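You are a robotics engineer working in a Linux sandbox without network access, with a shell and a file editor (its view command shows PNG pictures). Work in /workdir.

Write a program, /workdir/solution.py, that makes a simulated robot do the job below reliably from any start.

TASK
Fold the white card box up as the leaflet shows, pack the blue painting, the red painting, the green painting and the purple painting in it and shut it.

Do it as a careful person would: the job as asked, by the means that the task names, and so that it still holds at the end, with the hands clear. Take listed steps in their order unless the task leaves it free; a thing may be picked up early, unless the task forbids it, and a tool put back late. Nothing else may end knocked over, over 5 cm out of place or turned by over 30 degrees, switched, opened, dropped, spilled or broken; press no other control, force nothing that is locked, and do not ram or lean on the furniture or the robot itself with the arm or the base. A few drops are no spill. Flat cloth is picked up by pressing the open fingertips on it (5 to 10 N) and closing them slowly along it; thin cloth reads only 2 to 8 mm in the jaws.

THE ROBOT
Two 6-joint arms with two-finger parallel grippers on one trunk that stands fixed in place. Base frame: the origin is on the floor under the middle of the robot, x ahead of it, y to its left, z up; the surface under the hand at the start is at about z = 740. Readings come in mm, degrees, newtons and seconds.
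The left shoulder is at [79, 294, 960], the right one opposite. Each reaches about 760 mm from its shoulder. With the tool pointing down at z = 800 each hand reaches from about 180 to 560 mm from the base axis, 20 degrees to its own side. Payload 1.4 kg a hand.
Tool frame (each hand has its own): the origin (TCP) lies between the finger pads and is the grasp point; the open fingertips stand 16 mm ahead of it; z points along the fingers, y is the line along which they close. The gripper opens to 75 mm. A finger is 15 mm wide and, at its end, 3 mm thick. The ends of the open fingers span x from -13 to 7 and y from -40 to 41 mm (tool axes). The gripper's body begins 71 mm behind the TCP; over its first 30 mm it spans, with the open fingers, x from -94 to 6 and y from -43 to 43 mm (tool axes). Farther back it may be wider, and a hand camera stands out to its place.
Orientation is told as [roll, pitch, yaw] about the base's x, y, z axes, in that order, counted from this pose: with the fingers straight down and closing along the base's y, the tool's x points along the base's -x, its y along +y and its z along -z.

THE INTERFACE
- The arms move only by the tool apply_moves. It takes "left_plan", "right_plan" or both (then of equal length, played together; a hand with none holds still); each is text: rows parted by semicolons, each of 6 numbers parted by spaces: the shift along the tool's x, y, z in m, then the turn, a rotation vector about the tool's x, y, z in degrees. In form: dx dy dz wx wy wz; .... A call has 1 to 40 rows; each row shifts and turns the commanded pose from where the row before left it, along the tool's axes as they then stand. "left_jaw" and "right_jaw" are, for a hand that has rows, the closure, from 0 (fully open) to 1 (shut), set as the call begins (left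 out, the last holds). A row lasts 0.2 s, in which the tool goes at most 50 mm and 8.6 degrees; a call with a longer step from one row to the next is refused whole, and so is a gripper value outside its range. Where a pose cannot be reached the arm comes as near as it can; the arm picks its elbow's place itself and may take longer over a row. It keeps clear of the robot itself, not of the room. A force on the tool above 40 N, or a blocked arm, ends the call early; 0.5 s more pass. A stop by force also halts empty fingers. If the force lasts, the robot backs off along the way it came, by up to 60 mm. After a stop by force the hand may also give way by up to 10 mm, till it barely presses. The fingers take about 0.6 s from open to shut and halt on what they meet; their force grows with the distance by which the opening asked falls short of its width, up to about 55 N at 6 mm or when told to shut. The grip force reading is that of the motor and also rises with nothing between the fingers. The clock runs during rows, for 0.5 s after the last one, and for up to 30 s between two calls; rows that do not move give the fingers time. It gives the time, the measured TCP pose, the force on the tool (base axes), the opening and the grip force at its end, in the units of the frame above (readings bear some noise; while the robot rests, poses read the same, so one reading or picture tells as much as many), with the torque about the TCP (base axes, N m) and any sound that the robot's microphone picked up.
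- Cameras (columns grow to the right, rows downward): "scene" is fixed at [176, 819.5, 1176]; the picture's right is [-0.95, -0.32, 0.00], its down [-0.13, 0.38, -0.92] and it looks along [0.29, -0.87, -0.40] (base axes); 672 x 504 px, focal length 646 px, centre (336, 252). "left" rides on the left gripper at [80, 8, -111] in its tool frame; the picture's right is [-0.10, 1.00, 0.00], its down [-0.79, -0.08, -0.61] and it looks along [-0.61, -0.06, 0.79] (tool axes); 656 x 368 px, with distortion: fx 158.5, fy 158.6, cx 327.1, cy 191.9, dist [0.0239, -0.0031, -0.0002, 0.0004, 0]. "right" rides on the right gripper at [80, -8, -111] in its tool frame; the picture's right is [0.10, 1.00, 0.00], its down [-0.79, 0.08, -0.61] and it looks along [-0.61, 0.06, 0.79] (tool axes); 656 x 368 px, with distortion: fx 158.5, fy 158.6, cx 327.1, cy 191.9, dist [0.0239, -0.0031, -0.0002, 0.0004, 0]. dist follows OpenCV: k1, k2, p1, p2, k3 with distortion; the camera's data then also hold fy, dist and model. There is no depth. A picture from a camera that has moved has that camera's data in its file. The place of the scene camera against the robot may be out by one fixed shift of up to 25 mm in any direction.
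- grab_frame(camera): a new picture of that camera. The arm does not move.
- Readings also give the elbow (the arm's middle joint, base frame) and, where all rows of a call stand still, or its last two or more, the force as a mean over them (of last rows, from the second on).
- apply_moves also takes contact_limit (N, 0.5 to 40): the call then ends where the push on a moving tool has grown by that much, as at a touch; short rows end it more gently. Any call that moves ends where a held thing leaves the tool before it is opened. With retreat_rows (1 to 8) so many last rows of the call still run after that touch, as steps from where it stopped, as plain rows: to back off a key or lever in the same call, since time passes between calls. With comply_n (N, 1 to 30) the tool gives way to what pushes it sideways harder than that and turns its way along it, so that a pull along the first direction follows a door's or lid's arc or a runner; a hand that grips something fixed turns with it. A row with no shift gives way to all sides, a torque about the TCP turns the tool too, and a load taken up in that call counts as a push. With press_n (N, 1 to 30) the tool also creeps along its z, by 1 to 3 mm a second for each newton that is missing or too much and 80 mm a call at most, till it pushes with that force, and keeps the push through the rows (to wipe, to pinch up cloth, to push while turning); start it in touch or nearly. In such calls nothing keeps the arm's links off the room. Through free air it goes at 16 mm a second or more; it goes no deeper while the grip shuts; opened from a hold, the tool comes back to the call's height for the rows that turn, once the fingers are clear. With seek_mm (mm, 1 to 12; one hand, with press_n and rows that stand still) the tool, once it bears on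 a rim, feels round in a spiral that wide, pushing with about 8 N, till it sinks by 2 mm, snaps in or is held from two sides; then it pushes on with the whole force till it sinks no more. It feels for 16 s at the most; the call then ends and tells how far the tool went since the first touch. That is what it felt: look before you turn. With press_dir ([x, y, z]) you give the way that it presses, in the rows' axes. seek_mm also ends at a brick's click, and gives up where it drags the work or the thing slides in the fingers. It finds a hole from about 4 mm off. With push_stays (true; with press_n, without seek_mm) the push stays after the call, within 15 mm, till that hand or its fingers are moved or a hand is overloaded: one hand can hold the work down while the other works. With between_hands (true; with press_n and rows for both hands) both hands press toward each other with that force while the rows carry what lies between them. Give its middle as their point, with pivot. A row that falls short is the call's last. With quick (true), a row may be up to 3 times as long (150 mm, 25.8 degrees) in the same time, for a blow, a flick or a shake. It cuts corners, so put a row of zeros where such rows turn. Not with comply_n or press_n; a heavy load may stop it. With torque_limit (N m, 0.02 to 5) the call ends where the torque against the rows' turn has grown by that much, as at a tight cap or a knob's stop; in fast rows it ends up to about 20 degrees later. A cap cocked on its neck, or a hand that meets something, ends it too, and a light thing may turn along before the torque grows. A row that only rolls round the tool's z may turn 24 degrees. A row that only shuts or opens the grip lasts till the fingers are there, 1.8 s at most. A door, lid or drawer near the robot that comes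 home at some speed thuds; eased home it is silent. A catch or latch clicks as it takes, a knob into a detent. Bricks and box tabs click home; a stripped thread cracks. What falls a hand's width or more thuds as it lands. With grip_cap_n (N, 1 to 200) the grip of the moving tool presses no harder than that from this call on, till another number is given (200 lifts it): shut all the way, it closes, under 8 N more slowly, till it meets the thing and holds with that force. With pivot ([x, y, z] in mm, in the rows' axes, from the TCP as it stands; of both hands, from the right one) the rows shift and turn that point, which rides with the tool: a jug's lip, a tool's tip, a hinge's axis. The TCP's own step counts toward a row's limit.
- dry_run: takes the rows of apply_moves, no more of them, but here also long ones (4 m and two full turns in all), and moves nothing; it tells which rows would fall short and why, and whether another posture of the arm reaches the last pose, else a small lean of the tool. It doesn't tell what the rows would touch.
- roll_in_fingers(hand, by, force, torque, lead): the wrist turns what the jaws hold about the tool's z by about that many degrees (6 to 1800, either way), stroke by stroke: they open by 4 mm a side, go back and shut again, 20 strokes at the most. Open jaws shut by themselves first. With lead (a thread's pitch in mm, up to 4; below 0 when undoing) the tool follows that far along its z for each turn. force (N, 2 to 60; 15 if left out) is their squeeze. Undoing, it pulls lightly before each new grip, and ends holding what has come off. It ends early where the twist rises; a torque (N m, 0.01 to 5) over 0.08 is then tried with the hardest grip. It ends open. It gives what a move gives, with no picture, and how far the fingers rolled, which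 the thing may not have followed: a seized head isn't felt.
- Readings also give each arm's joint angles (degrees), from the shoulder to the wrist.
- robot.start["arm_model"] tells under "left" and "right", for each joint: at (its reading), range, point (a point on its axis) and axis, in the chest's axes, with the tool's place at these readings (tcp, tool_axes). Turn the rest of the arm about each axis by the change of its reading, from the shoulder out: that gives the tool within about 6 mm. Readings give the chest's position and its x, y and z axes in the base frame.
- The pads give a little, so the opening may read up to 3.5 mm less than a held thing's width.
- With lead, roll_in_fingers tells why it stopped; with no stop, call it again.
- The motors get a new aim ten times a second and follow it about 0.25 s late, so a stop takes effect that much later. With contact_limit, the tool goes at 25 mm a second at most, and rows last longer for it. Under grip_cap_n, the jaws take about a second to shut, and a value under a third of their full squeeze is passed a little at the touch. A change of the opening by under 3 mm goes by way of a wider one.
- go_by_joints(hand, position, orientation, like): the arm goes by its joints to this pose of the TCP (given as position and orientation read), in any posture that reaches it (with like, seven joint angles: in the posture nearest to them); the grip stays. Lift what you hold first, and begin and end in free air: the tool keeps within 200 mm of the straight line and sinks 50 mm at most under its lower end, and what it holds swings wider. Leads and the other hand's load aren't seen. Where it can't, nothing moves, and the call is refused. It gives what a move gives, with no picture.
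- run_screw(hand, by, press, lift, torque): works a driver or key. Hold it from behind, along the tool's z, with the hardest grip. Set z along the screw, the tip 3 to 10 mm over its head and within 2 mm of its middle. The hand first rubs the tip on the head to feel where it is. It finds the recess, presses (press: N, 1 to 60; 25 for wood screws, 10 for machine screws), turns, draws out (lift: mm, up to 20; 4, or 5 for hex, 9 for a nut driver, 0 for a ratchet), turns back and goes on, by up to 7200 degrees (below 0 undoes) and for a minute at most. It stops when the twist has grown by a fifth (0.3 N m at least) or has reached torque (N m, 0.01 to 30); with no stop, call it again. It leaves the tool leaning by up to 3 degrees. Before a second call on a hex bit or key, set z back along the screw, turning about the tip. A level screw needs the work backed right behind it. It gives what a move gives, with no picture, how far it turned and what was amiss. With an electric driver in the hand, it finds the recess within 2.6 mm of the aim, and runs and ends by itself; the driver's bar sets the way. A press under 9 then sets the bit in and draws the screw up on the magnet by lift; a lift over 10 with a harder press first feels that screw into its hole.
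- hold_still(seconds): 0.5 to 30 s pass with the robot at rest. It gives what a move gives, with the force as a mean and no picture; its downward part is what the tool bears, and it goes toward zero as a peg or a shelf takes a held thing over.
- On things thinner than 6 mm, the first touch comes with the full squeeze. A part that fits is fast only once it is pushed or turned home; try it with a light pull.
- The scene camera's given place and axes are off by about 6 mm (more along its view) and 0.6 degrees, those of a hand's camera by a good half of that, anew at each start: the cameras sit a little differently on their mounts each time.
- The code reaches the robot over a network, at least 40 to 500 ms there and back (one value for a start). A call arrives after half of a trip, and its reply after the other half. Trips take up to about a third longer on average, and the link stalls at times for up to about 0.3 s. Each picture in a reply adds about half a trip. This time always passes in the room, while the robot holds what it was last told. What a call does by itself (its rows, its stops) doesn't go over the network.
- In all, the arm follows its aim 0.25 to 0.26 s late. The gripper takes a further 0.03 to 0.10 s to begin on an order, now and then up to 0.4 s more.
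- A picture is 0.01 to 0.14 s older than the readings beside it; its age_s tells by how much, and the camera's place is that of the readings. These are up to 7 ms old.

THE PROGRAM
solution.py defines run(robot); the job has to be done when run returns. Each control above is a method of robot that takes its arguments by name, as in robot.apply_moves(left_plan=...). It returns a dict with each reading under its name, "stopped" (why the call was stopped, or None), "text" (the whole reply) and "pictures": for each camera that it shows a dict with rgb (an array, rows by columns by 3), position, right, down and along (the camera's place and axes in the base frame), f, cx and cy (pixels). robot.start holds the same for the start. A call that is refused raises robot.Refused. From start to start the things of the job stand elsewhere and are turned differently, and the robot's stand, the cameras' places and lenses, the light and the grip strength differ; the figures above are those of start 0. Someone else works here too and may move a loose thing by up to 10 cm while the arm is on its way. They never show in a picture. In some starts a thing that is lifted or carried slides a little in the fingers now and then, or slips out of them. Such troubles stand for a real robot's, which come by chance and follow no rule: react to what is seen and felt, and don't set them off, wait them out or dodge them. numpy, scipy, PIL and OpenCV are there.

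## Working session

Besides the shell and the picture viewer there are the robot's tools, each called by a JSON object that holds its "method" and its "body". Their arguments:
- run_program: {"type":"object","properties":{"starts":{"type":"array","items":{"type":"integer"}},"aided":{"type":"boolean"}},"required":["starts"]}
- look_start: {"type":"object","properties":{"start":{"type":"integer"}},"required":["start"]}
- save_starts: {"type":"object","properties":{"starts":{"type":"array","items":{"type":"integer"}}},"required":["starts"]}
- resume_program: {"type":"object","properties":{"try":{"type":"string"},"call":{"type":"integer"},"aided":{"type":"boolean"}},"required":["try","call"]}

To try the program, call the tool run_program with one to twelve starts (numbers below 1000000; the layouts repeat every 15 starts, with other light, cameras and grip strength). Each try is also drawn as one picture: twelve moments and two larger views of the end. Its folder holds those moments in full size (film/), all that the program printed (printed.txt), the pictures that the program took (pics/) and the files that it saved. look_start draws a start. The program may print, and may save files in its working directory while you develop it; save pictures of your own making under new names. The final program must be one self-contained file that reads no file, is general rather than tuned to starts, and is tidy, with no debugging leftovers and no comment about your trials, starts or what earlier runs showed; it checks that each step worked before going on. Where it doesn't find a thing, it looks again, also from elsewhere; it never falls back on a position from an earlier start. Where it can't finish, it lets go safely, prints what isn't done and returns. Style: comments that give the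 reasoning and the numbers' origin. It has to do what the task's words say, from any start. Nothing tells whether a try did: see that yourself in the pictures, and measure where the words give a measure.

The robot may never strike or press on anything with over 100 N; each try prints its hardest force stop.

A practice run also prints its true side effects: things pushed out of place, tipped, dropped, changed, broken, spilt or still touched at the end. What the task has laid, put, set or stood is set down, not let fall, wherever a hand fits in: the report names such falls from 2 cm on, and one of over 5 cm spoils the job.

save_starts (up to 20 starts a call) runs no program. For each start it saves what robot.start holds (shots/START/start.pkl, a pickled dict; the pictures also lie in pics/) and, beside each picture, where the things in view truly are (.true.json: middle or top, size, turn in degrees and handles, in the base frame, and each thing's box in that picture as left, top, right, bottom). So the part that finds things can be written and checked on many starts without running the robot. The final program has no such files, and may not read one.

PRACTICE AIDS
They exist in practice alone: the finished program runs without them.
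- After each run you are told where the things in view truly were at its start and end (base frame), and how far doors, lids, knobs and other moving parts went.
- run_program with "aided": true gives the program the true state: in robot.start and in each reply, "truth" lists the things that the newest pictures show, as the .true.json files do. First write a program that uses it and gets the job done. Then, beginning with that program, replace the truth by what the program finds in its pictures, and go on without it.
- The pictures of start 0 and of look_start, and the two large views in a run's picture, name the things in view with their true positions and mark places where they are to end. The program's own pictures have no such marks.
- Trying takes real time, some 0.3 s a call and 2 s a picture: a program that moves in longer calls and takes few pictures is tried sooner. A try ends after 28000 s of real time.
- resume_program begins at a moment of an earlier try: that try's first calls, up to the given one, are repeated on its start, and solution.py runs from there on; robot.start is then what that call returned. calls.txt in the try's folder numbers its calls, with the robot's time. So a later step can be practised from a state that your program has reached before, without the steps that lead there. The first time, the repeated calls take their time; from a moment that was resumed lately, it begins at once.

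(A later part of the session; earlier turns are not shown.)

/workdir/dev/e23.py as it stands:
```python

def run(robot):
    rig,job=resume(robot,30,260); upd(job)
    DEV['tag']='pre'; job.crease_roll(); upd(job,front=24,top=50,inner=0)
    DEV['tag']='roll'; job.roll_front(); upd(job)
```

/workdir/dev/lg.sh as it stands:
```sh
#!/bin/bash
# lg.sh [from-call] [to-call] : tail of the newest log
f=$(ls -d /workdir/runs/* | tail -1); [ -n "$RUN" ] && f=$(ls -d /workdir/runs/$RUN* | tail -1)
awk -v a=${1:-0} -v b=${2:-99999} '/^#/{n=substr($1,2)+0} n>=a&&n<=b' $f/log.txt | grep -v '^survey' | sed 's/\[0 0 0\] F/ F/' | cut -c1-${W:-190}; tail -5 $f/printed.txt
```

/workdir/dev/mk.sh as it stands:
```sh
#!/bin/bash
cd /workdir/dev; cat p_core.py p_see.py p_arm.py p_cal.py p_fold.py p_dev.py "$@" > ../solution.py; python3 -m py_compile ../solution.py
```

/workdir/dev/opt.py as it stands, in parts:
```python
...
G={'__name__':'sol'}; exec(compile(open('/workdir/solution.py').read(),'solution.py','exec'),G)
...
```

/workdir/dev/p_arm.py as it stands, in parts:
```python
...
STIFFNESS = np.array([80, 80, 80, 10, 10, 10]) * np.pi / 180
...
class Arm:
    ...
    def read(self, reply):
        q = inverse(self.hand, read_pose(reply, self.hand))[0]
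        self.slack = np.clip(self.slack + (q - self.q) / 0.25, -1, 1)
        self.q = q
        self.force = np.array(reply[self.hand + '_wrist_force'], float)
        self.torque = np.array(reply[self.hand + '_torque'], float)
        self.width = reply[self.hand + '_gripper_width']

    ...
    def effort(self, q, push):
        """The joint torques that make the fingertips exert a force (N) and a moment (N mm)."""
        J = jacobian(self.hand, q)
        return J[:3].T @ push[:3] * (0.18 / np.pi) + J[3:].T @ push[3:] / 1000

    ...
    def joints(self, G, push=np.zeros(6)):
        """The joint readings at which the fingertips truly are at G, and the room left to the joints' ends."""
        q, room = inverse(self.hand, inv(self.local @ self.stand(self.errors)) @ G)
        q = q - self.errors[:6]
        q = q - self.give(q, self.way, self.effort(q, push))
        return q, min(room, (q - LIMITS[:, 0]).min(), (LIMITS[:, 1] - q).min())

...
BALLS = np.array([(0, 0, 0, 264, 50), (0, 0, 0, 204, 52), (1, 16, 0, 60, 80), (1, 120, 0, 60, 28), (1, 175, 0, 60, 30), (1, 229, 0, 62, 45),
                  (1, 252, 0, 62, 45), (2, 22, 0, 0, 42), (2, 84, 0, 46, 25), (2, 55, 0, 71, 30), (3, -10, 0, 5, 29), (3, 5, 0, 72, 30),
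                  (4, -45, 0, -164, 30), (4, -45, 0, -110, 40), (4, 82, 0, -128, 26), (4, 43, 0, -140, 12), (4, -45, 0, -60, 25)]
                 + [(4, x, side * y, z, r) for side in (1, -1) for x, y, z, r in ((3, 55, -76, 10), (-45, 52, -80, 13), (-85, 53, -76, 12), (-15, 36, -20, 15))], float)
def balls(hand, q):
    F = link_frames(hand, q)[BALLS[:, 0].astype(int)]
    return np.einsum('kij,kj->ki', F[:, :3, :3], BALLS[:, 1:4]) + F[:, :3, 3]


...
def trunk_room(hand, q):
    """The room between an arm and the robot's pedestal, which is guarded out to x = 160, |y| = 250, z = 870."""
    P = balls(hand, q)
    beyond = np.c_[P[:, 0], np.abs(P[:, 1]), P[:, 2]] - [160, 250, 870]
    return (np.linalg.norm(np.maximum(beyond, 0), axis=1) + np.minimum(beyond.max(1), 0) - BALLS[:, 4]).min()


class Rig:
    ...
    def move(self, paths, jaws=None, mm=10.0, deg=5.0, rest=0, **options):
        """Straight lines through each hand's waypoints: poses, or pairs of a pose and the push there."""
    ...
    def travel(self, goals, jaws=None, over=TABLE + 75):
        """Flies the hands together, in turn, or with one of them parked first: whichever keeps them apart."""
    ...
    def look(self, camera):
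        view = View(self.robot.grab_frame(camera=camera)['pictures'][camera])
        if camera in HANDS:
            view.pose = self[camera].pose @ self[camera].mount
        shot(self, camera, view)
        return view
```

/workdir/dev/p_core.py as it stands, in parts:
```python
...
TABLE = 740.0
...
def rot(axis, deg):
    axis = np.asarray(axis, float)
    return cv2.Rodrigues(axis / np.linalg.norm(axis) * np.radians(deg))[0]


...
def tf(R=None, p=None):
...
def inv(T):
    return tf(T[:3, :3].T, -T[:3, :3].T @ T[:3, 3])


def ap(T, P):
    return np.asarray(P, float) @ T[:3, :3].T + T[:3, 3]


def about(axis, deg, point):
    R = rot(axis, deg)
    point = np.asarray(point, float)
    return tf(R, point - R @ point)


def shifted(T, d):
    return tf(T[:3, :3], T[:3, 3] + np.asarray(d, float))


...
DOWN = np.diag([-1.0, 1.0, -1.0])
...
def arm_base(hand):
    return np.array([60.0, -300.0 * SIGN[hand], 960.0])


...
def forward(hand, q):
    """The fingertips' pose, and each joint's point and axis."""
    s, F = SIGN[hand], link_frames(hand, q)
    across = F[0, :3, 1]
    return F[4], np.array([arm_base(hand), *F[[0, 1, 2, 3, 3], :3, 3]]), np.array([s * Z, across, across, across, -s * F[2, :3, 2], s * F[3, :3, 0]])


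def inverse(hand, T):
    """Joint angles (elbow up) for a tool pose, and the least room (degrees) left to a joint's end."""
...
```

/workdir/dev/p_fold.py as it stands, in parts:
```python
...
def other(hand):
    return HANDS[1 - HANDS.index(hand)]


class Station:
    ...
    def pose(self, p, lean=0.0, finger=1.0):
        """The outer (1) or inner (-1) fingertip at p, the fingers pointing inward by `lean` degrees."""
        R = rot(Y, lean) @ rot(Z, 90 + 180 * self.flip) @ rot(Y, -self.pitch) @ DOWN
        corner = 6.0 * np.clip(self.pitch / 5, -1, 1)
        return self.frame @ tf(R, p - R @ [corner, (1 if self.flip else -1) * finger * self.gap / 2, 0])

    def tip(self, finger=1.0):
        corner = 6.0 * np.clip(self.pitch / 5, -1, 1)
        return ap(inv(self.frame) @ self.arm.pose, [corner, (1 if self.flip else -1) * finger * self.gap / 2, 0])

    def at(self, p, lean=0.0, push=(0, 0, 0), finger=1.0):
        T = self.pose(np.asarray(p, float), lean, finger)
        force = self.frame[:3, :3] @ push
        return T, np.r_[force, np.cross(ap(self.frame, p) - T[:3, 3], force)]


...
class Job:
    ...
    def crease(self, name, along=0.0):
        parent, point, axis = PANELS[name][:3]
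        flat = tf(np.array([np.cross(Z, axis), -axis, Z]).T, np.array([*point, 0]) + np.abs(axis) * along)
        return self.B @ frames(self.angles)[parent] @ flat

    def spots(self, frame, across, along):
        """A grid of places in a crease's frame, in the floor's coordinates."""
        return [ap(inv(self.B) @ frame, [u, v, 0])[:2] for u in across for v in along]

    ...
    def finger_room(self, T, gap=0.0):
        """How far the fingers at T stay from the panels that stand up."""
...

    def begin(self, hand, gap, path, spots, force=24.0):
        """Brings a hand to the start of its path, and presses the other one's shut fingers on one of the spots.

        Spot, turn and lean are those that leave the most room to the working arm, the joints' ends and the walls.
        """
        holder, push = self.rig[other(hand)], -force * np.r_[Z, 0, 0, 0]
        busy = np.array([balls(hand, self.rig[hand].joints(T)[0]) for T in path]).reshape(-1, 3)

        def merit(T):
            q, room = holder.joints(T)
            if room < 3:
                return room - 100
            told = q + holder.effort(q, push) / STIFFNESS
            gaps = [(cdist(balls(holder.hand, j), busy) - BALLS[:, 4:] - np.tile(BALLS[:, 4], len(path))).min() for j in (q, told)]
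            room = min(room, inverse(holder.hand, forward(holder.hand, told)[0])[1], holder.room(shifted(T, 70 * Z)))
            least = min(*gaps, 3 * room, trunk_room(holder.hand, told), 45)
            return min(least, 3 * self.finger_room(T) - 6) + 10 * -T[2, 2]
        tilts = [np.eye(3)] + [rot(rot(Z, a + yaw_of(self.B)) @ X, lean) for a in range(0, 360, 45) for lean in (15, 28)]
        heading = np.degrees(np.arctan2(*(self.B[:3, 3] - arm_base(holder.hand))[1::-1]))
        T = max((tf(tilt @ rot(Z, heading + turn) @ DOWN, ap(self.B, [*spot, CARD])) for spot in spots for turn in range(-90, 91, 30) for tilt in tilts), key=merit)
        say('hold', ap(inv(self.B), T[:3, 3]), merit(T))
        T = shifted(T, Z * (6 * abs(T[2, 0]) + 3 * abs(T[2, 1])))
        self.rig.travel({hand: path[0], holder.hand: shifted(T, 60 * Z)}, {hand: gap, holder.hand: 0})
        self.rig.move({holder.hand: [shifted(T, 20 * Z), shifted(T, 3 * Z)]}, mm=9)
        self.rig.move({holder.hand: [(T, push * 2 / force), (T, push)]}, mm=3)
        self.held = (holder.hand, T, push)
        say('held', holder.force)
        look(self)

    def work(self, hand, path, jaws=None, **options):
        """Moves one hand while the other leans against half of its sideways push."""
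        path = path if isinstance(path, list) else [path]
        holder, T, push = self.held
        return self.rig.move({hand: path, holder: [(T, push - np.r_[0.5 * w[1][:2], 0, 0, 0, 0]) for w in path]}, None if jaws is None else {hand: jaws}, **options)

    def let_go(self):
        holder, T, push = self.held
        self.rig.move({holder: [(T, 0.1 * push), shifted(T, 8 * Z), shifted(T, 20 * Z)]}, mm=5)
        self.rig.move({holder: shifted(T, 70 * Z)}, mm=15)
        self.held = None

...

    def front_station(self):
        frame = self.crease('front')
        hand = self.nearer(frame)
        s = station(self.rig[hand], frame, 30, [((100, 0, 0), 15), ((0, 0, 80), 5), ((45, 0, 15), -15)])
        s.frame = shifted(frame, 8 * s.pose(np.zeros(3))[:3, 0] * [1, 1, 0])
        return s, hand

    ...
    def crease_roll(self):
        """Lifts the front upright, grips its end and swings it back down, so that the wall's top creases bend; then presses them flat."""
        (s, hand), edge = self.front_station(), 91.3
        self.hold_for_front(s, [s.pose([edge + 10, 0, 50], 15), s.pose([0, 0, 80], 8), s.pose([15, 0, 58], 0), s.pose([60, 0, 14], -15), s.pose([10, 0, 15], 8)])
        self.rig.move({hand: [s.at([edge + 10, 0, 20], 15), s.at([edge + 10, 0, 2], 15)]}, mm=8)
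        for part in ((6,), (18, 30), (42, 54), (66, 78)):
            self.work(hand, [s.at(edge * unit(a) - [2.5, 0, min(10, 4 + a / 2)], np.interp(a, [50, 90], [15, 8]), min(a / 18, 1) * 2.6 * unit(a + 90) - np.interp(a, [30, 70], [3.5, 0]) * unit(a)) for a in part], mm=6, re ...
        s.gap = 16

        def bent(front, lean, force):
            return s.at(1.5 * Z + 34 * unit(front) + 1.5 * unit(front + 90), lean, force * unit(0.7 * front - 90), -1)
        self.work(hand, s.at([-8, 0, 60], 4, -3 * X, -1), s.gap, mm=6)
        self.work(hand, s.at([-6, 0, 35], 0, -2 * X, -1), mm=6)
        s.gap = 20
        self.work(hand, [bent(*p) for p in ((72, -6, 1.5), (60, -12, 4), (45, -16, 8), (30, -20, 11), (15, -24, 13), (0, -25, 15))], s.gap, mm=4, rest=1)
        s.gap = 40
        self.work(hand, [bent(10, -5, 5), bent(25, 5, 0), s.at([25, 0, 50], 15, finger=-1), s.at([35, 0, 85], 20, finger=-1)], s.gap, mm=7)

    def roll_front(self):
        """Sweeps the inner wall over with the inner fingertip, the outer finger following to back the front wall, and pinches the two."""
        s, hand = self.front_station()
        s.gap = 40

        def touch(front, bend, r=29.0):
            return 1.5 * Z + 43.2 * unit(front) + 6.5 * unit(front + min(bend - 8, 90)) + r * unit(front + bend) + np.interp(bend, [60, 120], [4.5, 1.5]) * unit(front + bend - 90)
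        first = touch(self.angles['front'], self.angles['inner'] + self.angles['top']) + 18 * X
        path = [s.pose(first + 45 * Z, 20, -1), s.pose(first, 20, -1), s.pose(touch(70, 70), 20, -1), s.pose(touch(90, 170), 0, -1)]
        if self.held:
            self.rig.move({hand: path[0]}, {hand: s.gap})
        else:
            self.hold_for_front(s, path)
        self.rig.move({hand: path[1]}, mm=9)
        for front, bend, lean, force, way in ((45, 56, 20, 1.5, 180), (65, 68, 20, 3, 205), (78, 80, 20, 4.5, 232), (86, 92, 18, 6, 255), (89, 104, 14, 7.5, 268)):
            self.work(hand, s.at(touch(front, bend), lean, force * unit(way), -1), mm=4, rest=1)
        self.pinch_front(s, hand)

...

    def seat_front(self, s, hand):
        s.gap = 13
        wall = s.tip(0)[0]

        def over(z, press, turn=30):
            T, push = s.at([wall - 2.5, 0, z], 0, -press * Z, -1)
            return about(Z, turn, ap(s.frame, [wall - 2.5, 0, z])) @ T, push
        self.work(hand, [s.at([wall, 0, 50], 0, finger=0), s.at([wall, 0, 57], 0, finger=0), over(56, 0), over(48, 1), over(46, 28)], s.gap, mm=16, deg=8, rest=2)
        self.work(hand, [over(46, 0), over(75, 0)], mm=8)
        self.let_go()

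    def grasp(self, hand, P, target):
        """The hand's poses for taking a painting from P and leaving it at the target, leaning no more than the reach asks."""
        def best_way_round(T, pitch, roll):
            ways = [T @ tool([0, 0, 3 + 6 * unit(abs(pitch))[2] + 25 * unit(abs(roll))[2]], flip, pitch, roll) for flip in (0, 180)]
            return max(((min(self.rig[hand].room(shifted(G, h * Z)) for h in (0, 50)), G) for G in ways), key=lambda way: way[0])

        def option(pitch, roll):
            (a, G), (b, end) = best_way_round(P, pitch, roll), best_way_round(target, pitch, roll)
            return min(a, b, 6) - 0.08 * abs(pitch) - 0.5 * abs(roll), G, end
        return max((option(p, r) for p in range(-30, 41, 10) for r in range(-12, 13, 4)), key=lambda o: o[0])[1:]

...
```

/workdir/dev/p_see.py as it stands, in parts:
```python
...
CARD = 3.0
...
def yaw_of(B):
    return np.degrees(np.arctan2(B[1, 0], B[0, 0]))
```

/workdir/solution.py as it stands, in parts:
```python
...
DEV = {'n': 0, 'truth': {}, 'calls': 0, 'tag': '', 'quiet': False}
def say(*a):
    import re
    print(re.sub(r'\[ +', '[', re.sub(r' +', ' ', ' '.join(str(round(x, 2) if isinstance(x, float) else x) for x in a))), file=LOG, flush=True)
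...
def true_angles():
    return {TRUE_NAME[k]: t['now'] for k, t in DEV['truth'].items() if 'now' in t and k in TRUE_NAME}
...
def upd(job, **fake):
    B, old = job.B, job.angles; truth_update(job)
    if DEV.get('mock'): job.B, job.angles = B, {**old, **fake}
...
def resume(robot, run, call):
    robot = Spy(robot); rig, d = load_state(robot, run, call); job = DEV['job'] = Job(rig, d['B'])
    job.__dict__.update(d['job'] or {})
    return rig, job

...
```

```bash
cd /workdir
python3 - <<'E'
s=open('/workdir/dev/p_fold.py').read()
a=s.index('    def begin(self'); b=s.index('    def work(self')
s=s[:a]+'''    def stance(self, hand, poses, busy, force):
        """Of these poses for a pressing hand, the one with most room to the other arm on its way, the joints' ends and the walls."""
        arm, push = self.rig[hand], -force * np.r_[Z, 0, 0, 0]
        busy = np.array([balls(other(hand), self.rig[other(hand)].joints(T)[0]) for T in busy])

        def merit(T):
            q, room = arm.joints(T)
            if room < 3:
                return room - 100
            told = q + arm.effort(q, push) / STIFFNESS
            gaps = [(cdist(balls(hand, j), busy.reshape(-1, 3)) - BALLS[:, 4:] - np.tile(BALLS[:, 4], len(busy))).min() for j in (q, told)]
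            room = min(room, inverse(hand, forward(hand, told)[0])[1], arm.room(shifted(T, 70 * Z)))
            least = min(*gaps, 3 * room, trunk_room(hand, told), 45)
            return (min(least, 3 * self.finger_room(T) - 6) if T[2, 3] < TABLE + 30 else least) + 10 * -T[2, 2]
        T = max(poses, key=merit)
        say('hold', ap(inv(self.B), T[:3, 3]), merit(T))
        return shifted(T, Z * (6 * abs(T[2, 0]) + 3 * abs(T[2, 1])))

    def bear_down(self, hand, T, force):
        push = -force * np.r_[Z, 0, 0, 0]
        self.rig.move({hand: [shifted(T, 20 * Z), shifted(T, 3 * Z)]}, mm=9)
        self.rig.move({hand: [(T, push * 2 / force), (T, push)]}, mm=3)
        self.held = (hand, T, push)

    def begin(self, hand, gap, path, spots, force=24.0):
        """Brings a hand to the start of its path, and presses the other one's shut fingers on one of the spots."""
        holder = other(hand)
        tilts = [np.eye(3)] + [rot(rot(Z, a + yaw_of(self.B)) @ X, lean) for a in range(0, 360, 45) for lean in (15, 28)]
        heading = np.degrees(np.arctan2(*(self.B[:3, 3] - arm_base(holder))[1::-1]))
        T = self.stance(holder, (tf(tilt @ rot(Z, heading + turn) @ DOWN, ap(self.B, [*spot, CARD])) for spot in spots for turn in range(-90, 91, 30) for tilt in tilts), path, force)
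        self.rig.travel({hand: path[0], holder: shifted(T, 60 * Z)}, {hand: gap, holder: 0})
        self.bear_down(holder, T, force)
        look(self)

'''+s[b:]
a=s.index('    def seat_front(self'); b=s.index('    def grasp(self')
s=s[:a]+'''    def seat_front(self, s, hand):
        """Presses the ridge down with the other hand, so that the tabs go home."""
        presser, pinch = other(hand), self.rig[hand].goal
        self.let_go()
        ridge = ap(inv(self.B), self.rig[hand].pose[:3, 3])[1] + 2
        T = self.stance(presser, (self.B @ tf(rot(Y, along) @ rot(X, across) @ rot(Z, turn) @ DOWN, [x, ridge, 47.5])
                                  for x in (-76, 76) for along in range(-30, 31, 10) for across in (-12, 0, 12) for turn in range(0, 360, 90)), [pinch], 30)
        self.rig.move({hand: pinch, presser: shifted(T, 35 * Z)}, {hand: 0, presser: 6}, mm=15, deg=8, grip_cap_n=10)
        self.bear_down(presser, T, 30)
        self.work(hand, pinch, 24, rest=2, grip_cap_n=200)
        self.work(hand, shifted(pinch, 65 * Z), mm=10)
        self.let_go()

'''+s[b:]
open('/workdir/dev/p_fold.py','w').write(s)
E
cat > dev/e25.py <<'E'

def run(robot):
    rig,job=resume(robot,37,286); DEV['tag']='seat'
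    job.seat_front(*job.front_station()); upd(job)
E
dev/mk.sh e25.py; python3 dev/mock.py; grep hold /tmp/mock/log.txt
```

```text
7 lines
seat           hands  20 table  21 trunk 116 joints  37 reach  59
hold [-76. -62.1 47.5] 0.89Traceback (most recent call last):
  File "/workdir/dev/mock.py", line 24, in <module>
    try: G['run'](M())
         ~~~~~~~~^^^^^
  File "solution.py", line 1207, in run
    job.seat_front(*job.front_station()); upd(job)
    ~~~~~~~~~~~~~~^^^^^^^^^^^^^^^^^^^^^^
  File "solution.py", line 1075, in seat_front
    self.rig.move({hand: pinch, presser: shifted(T, 35 * Z)}, {hand: 0, presser: 6}, mm=15, deg=8, grip_cap_n=10)
    ~~~~~~~~~~~~~^^^^^^^^^^^^^^^^^^^^^^^^^^^^^^^^^^^^^^^^^^^^^^^^^^^^^^^^^^^^^^^^^^^^^^^^^^^^^^^^^^^^^^^^^^^^^^^^
  File "solution.py", line 598, in move
    raise Trouble('a place is out of the %s arm\'s reach' % h)
sol.Trouble: a place is out of the left arm's reach
```

```bash
cd /workdir; python3 - <<'E'
s=open('/workdir/dev/p_fold.py').read()
s=s.replace('''    def front_station(self):''','''    def front_station(self, along):''')
s=s.replace("shifted(frame, 8 * s.pose","shifted(frame, along * s.pose")
s=s.replace("(s, hand), edge = self.front_station(), 91.3","(s, hand), (t, _), edge = self.front_station(8), self.front_station(58), 91.3")
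s=s.replace("s.pose([60, 0, 14], -15), s.pose([10, 0, 15], 8)])","s.pose([34, 0, 3], -25, -1), t.pose([-20, 0, 50], 20, -1), t.pose([0, 0, 5], 0)])")
s=s.replace("s, hand = self.front_station()\n","s, hand = self.front_station(58)\n")
open('/workdir/dev/p_fold.py','w').write(s)
E
dev/mk.sh e25.py; time python3 dev/opt.py "job.crease_roll(); job.angles.update(front=20,top=50,inner=0); job.roll_front()" 360,451,30 "(-60,61,30)" "(-20,21,20)" "dict(sideR=81,sideL=81,earL=85,earR=85,heelL=85,heelR=85)"
```

```text
-23 (360, 60, -20) [-23.  24.  14.   7.  21.]
-24 (390, 30, -20) [-21.  24. -19.   5.  39.]
-25 (360, 30, -20) [-25.  26.  14.   1.   8.]
-26 (390, 60, -20) [-20.  24. -21.   9.  28.]
-31 (390, -60, 20) [-31.  51. -15.  29.  33.]
real	0m54.149s
user	1m41.028s
sys	0m0.181s
```

```bash
cd /workdir; cat > /tmp/t3.py <<'E'
import sys; sys.argv=['x','','0,1,1','0,1,1','0,1,1']
src=open('/workdir/dev/opt.py').read(); exec(src[:src.index('def one')])
import itertools
G['say']=lambda *a:out.append(a) if a[0]=='hold' else None
def one(p):
    global out; out=[]
    rig=G['Rig'](M); job=G['Job'](rig,G['pose'](*p)); job.angles=dict(sideR=81,sideL=81,earL=85,earR=85,heelL=85,heelR=85)
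    best=[]
    for along in (58,):
      for fl in (0,1):
        hand='right'; s=G['Station'](rig[hand],job.crease('front'),9.5,fl,0); s.frame=G['shifted'](s.frame,along*s.pose(np.zeros(3))[:3,0]*[1,1,0])
        pinch=s.pose(np.array([1.5,0,6]),0)
        if rig[hand].room(pinch)<3: continue
        tf,rot,X,Y,Z,DOWN=[G[k] for k in 'tf rot X Y Z DOWN'.split()]
        T=job.stance('left',(job.B@tf(rot(Y,a)@rot(X,c)@rot(Z,t)@DOWN,[x,-63,47.5]) for x in (-76,76) for a in range(-30,31,10) for c in (-24,-12,0,12) for t in range(0,360,90)),[pinch],30)
        best.append((round(out[-1][2]),fl,out[-1][1][0].round(),round(rig[hand].room(pinch)),(job.B[:3,:3].T@T[:3,2]).round(2)))
    return p,best
with mp.Pool(2) as P: R=P.map(one,list(itertools.product((360,400,440),(-40,10,60),(-90,-60,-30,0,30))))
for r in sorted(R,key=lambda r:-max([b[0] for b in r[1]]+[-99]))[:22]: print(*r)
E
python3 /tmp/t3.py
```

```text
(440, 60, -90) [(26, 1, np.float64(-76.0), 37, array([ 0.5,  0.2, -0.8]))]
(400, 60, -90) [(25, 1, np.float64(-76.0), 34, array([ 0.5,  0.2, -0.8]))]
(440, -40, -60) [(7, 0, np.float64(-76.0), 21, array([ 0.5, -0.2, -0.8])), (24, 1, np.float64(-76.0), 31, array([ 0.3, -0. , -0.9]))]
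(440, 10, -60) [(9, 0, np.float64(-76.0), 16, array([ 0.5, -0.2, -0.8])), (23, 1, np.float64(-76.0), 37, array([ 0.3, -0. , -0.9]))]
(440, 60, -60) [(9, 0, np.float64(-76.0), 11, array([ 0.5, -0.2, -0.8])), (23, 1, np.float64(-76.0), 39, array([ 0.3, -0. , -0.9]))]
(440, 60, -30) [(7, 0, np.float64(-76.0), 31, array([ 0.5, -0.2, -0.8])), (22, 1, np.float64(-76.0), 7, array([ 0.3, -0.2, -0.9]))]
(440, -40, -90) [(21, 1, np.float64(-76.0), 48, array([ 0.5, -0. , -0.9]))]
(360, 10, -90) [(20, 1, np.float64(-76.0), 21, array([ 0.5, -0.2, -0.8]))]
(360, 60, -90) [(20, 1, np.float64(-76.0), 21, array([ 0.5, -0.2, -0.8]))]
(400, -40, -90) [(20, 1, np.float64(-76.0), 34, array([ 0.5, -0.2, -0.8]))]
(400, -40, -60) [(4, 0, np.float64(-76.0), 17, array([ 0.5, -0.4, -0.8])), (20, 1, np.float64(-76.0), 35, array([ 0.3, -0.2, -0.9]))]
(400, 10, -90) [(20, 1, np.float64(-76.0), 34, array([ 0.5, -0.2, -0.8]))]
(400, 10, -60) [(8, 0, np.float64(-76.0), 12, array([ 0.5, -0.2, -0.8])), (20, 1, np.float64(-76.0), 35, array([ 0.3, -0.2, -0.9]))]
(400, 10, -30) [(2, 0, np.float64(76.0), 18, array([ 0. , -0.4, -0.9])), (20, 1, np.float64(-76.0), 6, array([ 0.3, -0.4, -0.9]))]
(400, 60, -60) [(9, 0, np.float64(-76.0), 7, array([ 0.5, -0.2, -0.8])), (20, 1, np.float64(-76.0), 35, array([ 0.3, -0.2, -0.9]))]
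(400, 60, -30) [(1, 0, np.float64(-76.0), 18, array([ 0.3, -0.2, -0.9])), (20, 1, np.float64(-76.0), 11, array([ 0.3, -0.4, -0.9]))]
(440, 10, -90) [(20, 1, np.float64(-76.0), 44, array([ 0.5, -0.2, -0.8]))]
(360, -40, -90) [(19, 1, np.float64(-76.0), 21, array([ 0.5, -0.2, -0.8]))]
(360, 60, -60) [(18, 1, np.float64(-76.0), 22, array([ 0.3, -0.4, -0.9]))]
(360, -40, -60) [(2, 0, np.float64(-76.0), 13, array([ 0.5, -0.4, -0.8])), (17, 1, np.float64(-76.0), 22, array([ 0.3, -0.4, -0.9]))]
(360, 10, -60) [(3, 0, np.float64(-76.0), 7, array([ 0.5, -0.4, -0.8])), (17, 1, np.float64(-76.0), 22, array([ 0.3, -0.4, -0.9]))]
(360, 60, -30) [(16, 0, np.float64(76.0), 4, array([-0.2, -0.4, -0.9])), (13, 1, np.float64(-76.0), 15, array([ 0.2, -0.4, -0.9]))]
```

```bash
cd /workdir; cat > dev/e25.py <<'E'

def run(robot):
    rig,job=resume(robot,37,286); DEV['tag']='seat'; DEV['quiet']=True
    def tell(w):
        a=true_angles(); say(w,[a[k] for k in ('front','top','inner','sideL')],round(a['front']+a['top']+a['inner'],1),DEV['last']['right_finger_force'],rig['right'].width,s.tip(0),rig['right'].force)
    s,hand=job.front_station(8); s.gap=9.5
    job.work(hand,s.at([1.5,0,14],0,5*Z),0,mm=3,rest=3,grip_cap_n=9); tell('up')
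    job.work(hand,s.at([1.5,0,14],0),0,mm=3,rest=2,grip_cap_n=18); tell('cap')
    for f in (8,16,24): job.work(hand,s.at([1.5,0,3],0,-f*Z),mm=3,rest=2); tell(f)
    job.work(hand,s.at([1.5,0,6],0),20,mm=4,rest=3,grip_cap_n=200); tell('open')
    s.gap=13; wall=s.tip(0)[0]
    def over(z, press, turn=30):
        T, push = s.at([wall - 2.5, 0, z], 0, -press * Z, -1)
        return about(Z, turn, ap(s.frame, [wall - 2.5, 0, z])) @ T, push
    job.work(hand, [s.at([wall, 0, 50], 0, finger=0), s.at([wall, 0, 57], 0, finger=0), over(56, 0), over(48, 1), over(46, 28)], s.gap, mm=16, deg=8, rest=2); tell('press')
    job.work(hand, [over(46, 0), over(75, 0)], mm=8)
    job.let_go(); tell('free')
E
dev/mk.sh e25.py; python3 dev/mock.py
```

```text
20 lines
seat           hands   5 table  20 trunk 111 joints  31 reach  57
```

{"method": "resume_program", "body": {"try": "037_start13", "call": 286, "aided": true}}

```text
start 13: the program ran to its end; ended at 610 s after 10 calls; force stops 0; side effects: none; picture: runs/041_start13/film.png
truly, at the start (base frame, mm): white card box middle [405.0, -11.0, 741.0], turned -105.0 degrees; blue painting middle [413.0, 195.0, 748.0], turned -118.0 degrees; white card box inside top [407.0, -11.0, 743.0], turned -105.0 degrees; red painting middle [397.0, -276.0, 748.0], turned 41.0 degrees; green painting middle [638.0, 208.0, 748.0], turned 61.0 degrees; purple painting middle [588.0, -276.0, 748.0], turned 140.0 degrees; white card box left front ear middle [345.0, 122.0, 741.0], turned to -0.0 degrees (shut 90.0, open 0.0); white card box wall top middle [294.0, 19.0, 741.0], turned to -0.0 degrees (shut 90.0, open 0.0); white card box inner wall middle [270.0, 25.0, 741.0], turned to 0.0 degrees (shut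 90.0, open 0.0); white card box front wall middle [318.0, 12.0, 741.0], turned to -0.0 degrees (shut 90.0, open 0.0); white card box left side middle [435.0, 98.0, 741.0], turned to 0.0 degrees (shut 90.0, open 0.0); white card box right front ear middle [287.0, -96.0, 741.0], turned to -0.0 degrees (shut 90.0, open 0.0); white card box right side middle [376.0, -120.0, 741.0], turned to 0.0 degrees (shut 90.0, open 0.0); white card box left back ear middle [522.0, 75.0, 741.0], turned to 0.0 degrees (shut 90.0, open 0.0); white card box right back ear middle [463.0, -143.0, 741.0], turned to 0.0 degrees (shut 90.0, open 0.0); white card box back wall middle [493.0, -34.0, 741.0], turned to -0.0 degrees (shut 90.0, open 0.0)
truly, at the end (base frame, mm): white card box middle [386.0, -51.0, 741.0], turned 4.0 degrees; blue painting middle [332.0, 406.0, 748.0], turned 179.0 degrees; white card box inside top [386.0, -49.0, 743.0], turned 4.0 degrees; red painting middle [327.0, -411.0, 748.0], turned -1.0 degrees; purple painting middle [434.0, -412.0, 748.0], turned 179.0 degrees; white card box wall top middle [390.0, -117.0, 785.0], turned to 89.2 degrees (shut 90.0, open 0.0); white card box front wall middle [390.0, -120.0, 763.0], turned to 89.3 degrees (shut 90.0, open 0.0); white card box inner wall middle [390.0, -113.0, 763.0], turned to 89.9 degrees (shut 90.0, open 0.0); white card box left back ear middle [312.0, 19.0, 763.0], turned to 68.6 degrees (shut 90.0, open 0.0); white card box back wall middle [380.0, 40.0, 742.0], turned to 0.2 degrees (shut 90.0, open 0.0); white card box left side middle [294.0, -57.0, 763.0], turned to 89.1 degrees (shut 90.0, open 0.0); white card box right back ear middle [449.0, 21.0, 763.0], turned to 85.0 degrees (shut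 90.0, open 0.0); white card box right side middle [478.0, -45.0, 763.0], turned to 89.1 degrees (shut 90.0, open 0.0); white card box lid middle [375.0, 125.0, 742.0], turned to -0.2 degrees (shut 90.0, open 0.0); white card box left lid wing middle [272.0, 121.0, 742.0], turned to 1.0 degrees (shut 90.0, open 0.0); white card box right lid wing middle [477.0, 135.0, 742.0], turned to 1.1 degrees (shut 90.0, open 0.0)
truly, parts that move: white card box left front ear turns from 90 (shut) to 0 (open) degrees: -0 at the start, -0 to 102.4 on the way, 89.5 at the end; white card box wall top turns from 90 (shut) to 0 (open) degrees: -0 at the start, -0 to 96.7 on the way, 89.2 at the end; white card box inner wall turns from 90 (shut) to 0 (open) degrees: 0 at the start, 0 to 109.8 on the way, 89.9 at the end; white card box front wall turns from 90 (shut) to 0 (open) degrees: -0 at the start, -0 to 90 on the way, 89.3 at the end; white card box left side turns from 90 (shut) to 0 (open) degrees: 0 at the start, 0 to 91.9 on the way, 89.1 at the end; white card box right front ear turns from 90 (shut) to 0 (open) degrees: -0 at the start, -0 to -0 on the way, -0 at the end; white card box right side turns from 90 (shut) to 0 (open) degrees: 0 at the start, 0 to 91.8 on the way, 89.1 at the end; white card box left back ear turns from 90 (shut) to 0 (open) degrees: 0 at the start, 0 to 68.6 on the way, 68.6 at the end
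```

```bash
cd /workdir; dev/lg.sh | cut -c1-170 | head -40
```

```text
up [89.9, 70.4, 109.7, 88.2] 270.0 12.5 9.6 [-4. -1.8 11.3] [1.8 1.1 -6.8]
cap [89.9, 71.1, 109.0, 88.2] 270.0 14.2 9.0 [-3.4 -1.1 9.3] [0.8 1. -4. ]
8 [89.8, 73.2, 107.0, 88.3] 270.0 16.1 9.0 [-3.2 -0.5 4.5] [-1.7 0.5 9.6]
 TEXT #290 ['heard: click, click']
16 [89.7, 80.2, 100.3, 88.6] 270.2 16.5 9.0 [-3.1 -0.1 4.1] [-1.2 0.2 17.6]
24 [89.7, 80.2, 100.3, 88.6] 270.2 16.2 9.0 [-3.4 -0.2 3.9] [-0.1 0.5 26.7]
open [89.4, 80.1, 98.8, 88.6] 268.3 0.0 20.0 [-0.6 -2.9 3.8] [0.3 0.4 -0.7]
press [89.6, 89.2, 89.9, 89.1] 268.7 0.4 13.0 [3.9 0.4 45.9] [0.2 0.2 30.5]
 CLOSE hands 6 body-table 57 trunk 153 seat
free [89.3, 89.2, 89.9, 89.1] 268.4 0.1 13.0 [1.6 0.7 74.3] [0.4 0.2 0. ]
```

```bash
cd /workdir
python3 - <<'E'
s=open('/workdir/dev/p_fold.py').read()
s=s.replace("(s, hand), (t, _), edge = self.front_station(8), self.front_station(58), 91.3","(s, hand), edge = self.front_station(), 91.3")
s=s.replace("t.pose([-20, 0, 50], 20, -1), t.pose([0, 0, 5], 0)])","s.pose([-20, 0, 50], 20, -1), s.pose([0, 0, 5], 0)])")
s=s.replace("self.front_station(58)","self.front_station()").replace("def front_station(self, along):","def front_station(self):").replace("shifted(frame, along * s.pose","shifted(frame, 8 * s.pose")
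a=s.index('    def seat_front(self'); b=s.index('    def grasp(self')
s=s[:a]+'''    def seat_front(self, s, hand):
        """Slides the lightly shut fingers down the wall until its tabs click, and presses them home."""
        self.rig.heard = ''
        for _ in range(3):
            self.work(hand, s.at([1.5, 0, 14], 0, 4 * Z), 0, mm=3, rest=2, grip_cap_n=9)
            self.work(hand, s.at([1.5, 0, 3], 0, -18 * Z), 0, mm=3, rest=2, grip_cap_n=18)
            if 'click' in self.rig.heard:
                break
        wall, s.gap = s.tip(0)[0], 22
        self.work(hand, [s.at([wall, 0, z], 0, finger=0) for z in (6, 60)], s.gap, mm=9, grip_cap_n=200)
        s.gap = 4
        self.work(hand, [s.at([wall - 2, 0, z], 0, -press * Z, 0) for z, press in ((56, 0), (48, 1), (46, 26))], s.gap, mm=3, rest=1)
        self.work(hand, [s.at([wall - 2, 0, z], 0, finger=0) for z in (46, 75)], mm=8)
        self.let_go()

'''+s[b:]
# heave: lever uses true distance; allow any panel
open('/workdir/dev/p_fold.py','w').write(s)
E
dev/mk.sh e23.py; A="dict(sideR=89,sideL=89,earL=89,earR=89,heelL=85,heelR=85,front=89,top=89,inner=90)"
time python3 dev/opt.py "
job.crack('wingR','wingL',35.2,174,189); job.crack('wingL','wingR',35.2,174,189)
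job.fold('wingR',35.2,5.5,155,-135,189); job.fold('wingL',35.2,5.5,155,-135,189)" 300,381,40 "(-160,41,50)" "(-90,-29,20)" "$A"
```

```text
28 (380, 40, -90) [ 28.  42. 119.  31.  15.]
25 (300, -160, -50) [25. 31. 31. 11. 15.]
24 (340, -160, -50) [28. 29. 64. 11. 17.]
24 (380, -60, -90) [ 24.  40. 117.  33.  15.]
23 (380, -60, -70) [ 27.  29. 119.  16.  12.]
real	0m30.344s
user	0m56.105s
sys	0m0.198s
```

```bash
cd /workdir; ls dev runs | head -120; wc -l dev/p_*.py
```

```text
dev:
e1.py
e10.py
e11.py
e12.py
e13.py
e14.py
e15.py
e16.py
e17.py
e18.py
e19.py
e2.py
e20.py
e21.py
e22.py
e23.py
e24.py
e25.py
e3.py
e4.py
e5.py
e6.py
e7.py
e8.py
e9.py
fit2.py
fit_outline.py
fitcol.py
kin.py
lg.sh
lib.py
mk.sh
mock.py
opt.py
ortho.py
p_arm.py
p_cal.py
p_core.py
p_dev.py
p_devmove.py
p_fold.py
p_see.py
sheet.py
spheres.npy

runs:
002_start5
003_start0
004_start0
005_start0
006_start13
006_start14
007_start13
008_start13
009_start13
010_start13
011_start13
012_start13
013_start13
014_start13
015_start13
016_start13
017_start13
018_start13
019_start13
020_start13
021_start13
022_start13
023_start13
024_start13
025_start13
026_start13
027_start13
028_start13
029_start13
030_start13
031_start13
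032_start13
033_start13
034_start13
035_start13
036_start13
037_start13
038_start13
039_start13
040_start13
041_start13
  273 dev/p_arm.py
   93 dev/p_cal.py
  122 dev/p_core.py
   98 dev/p_dev.py
   49 dev/p_devmove.py
  347 dev/p_fold.py
  272 dev/p_see.py
 1254 total
```

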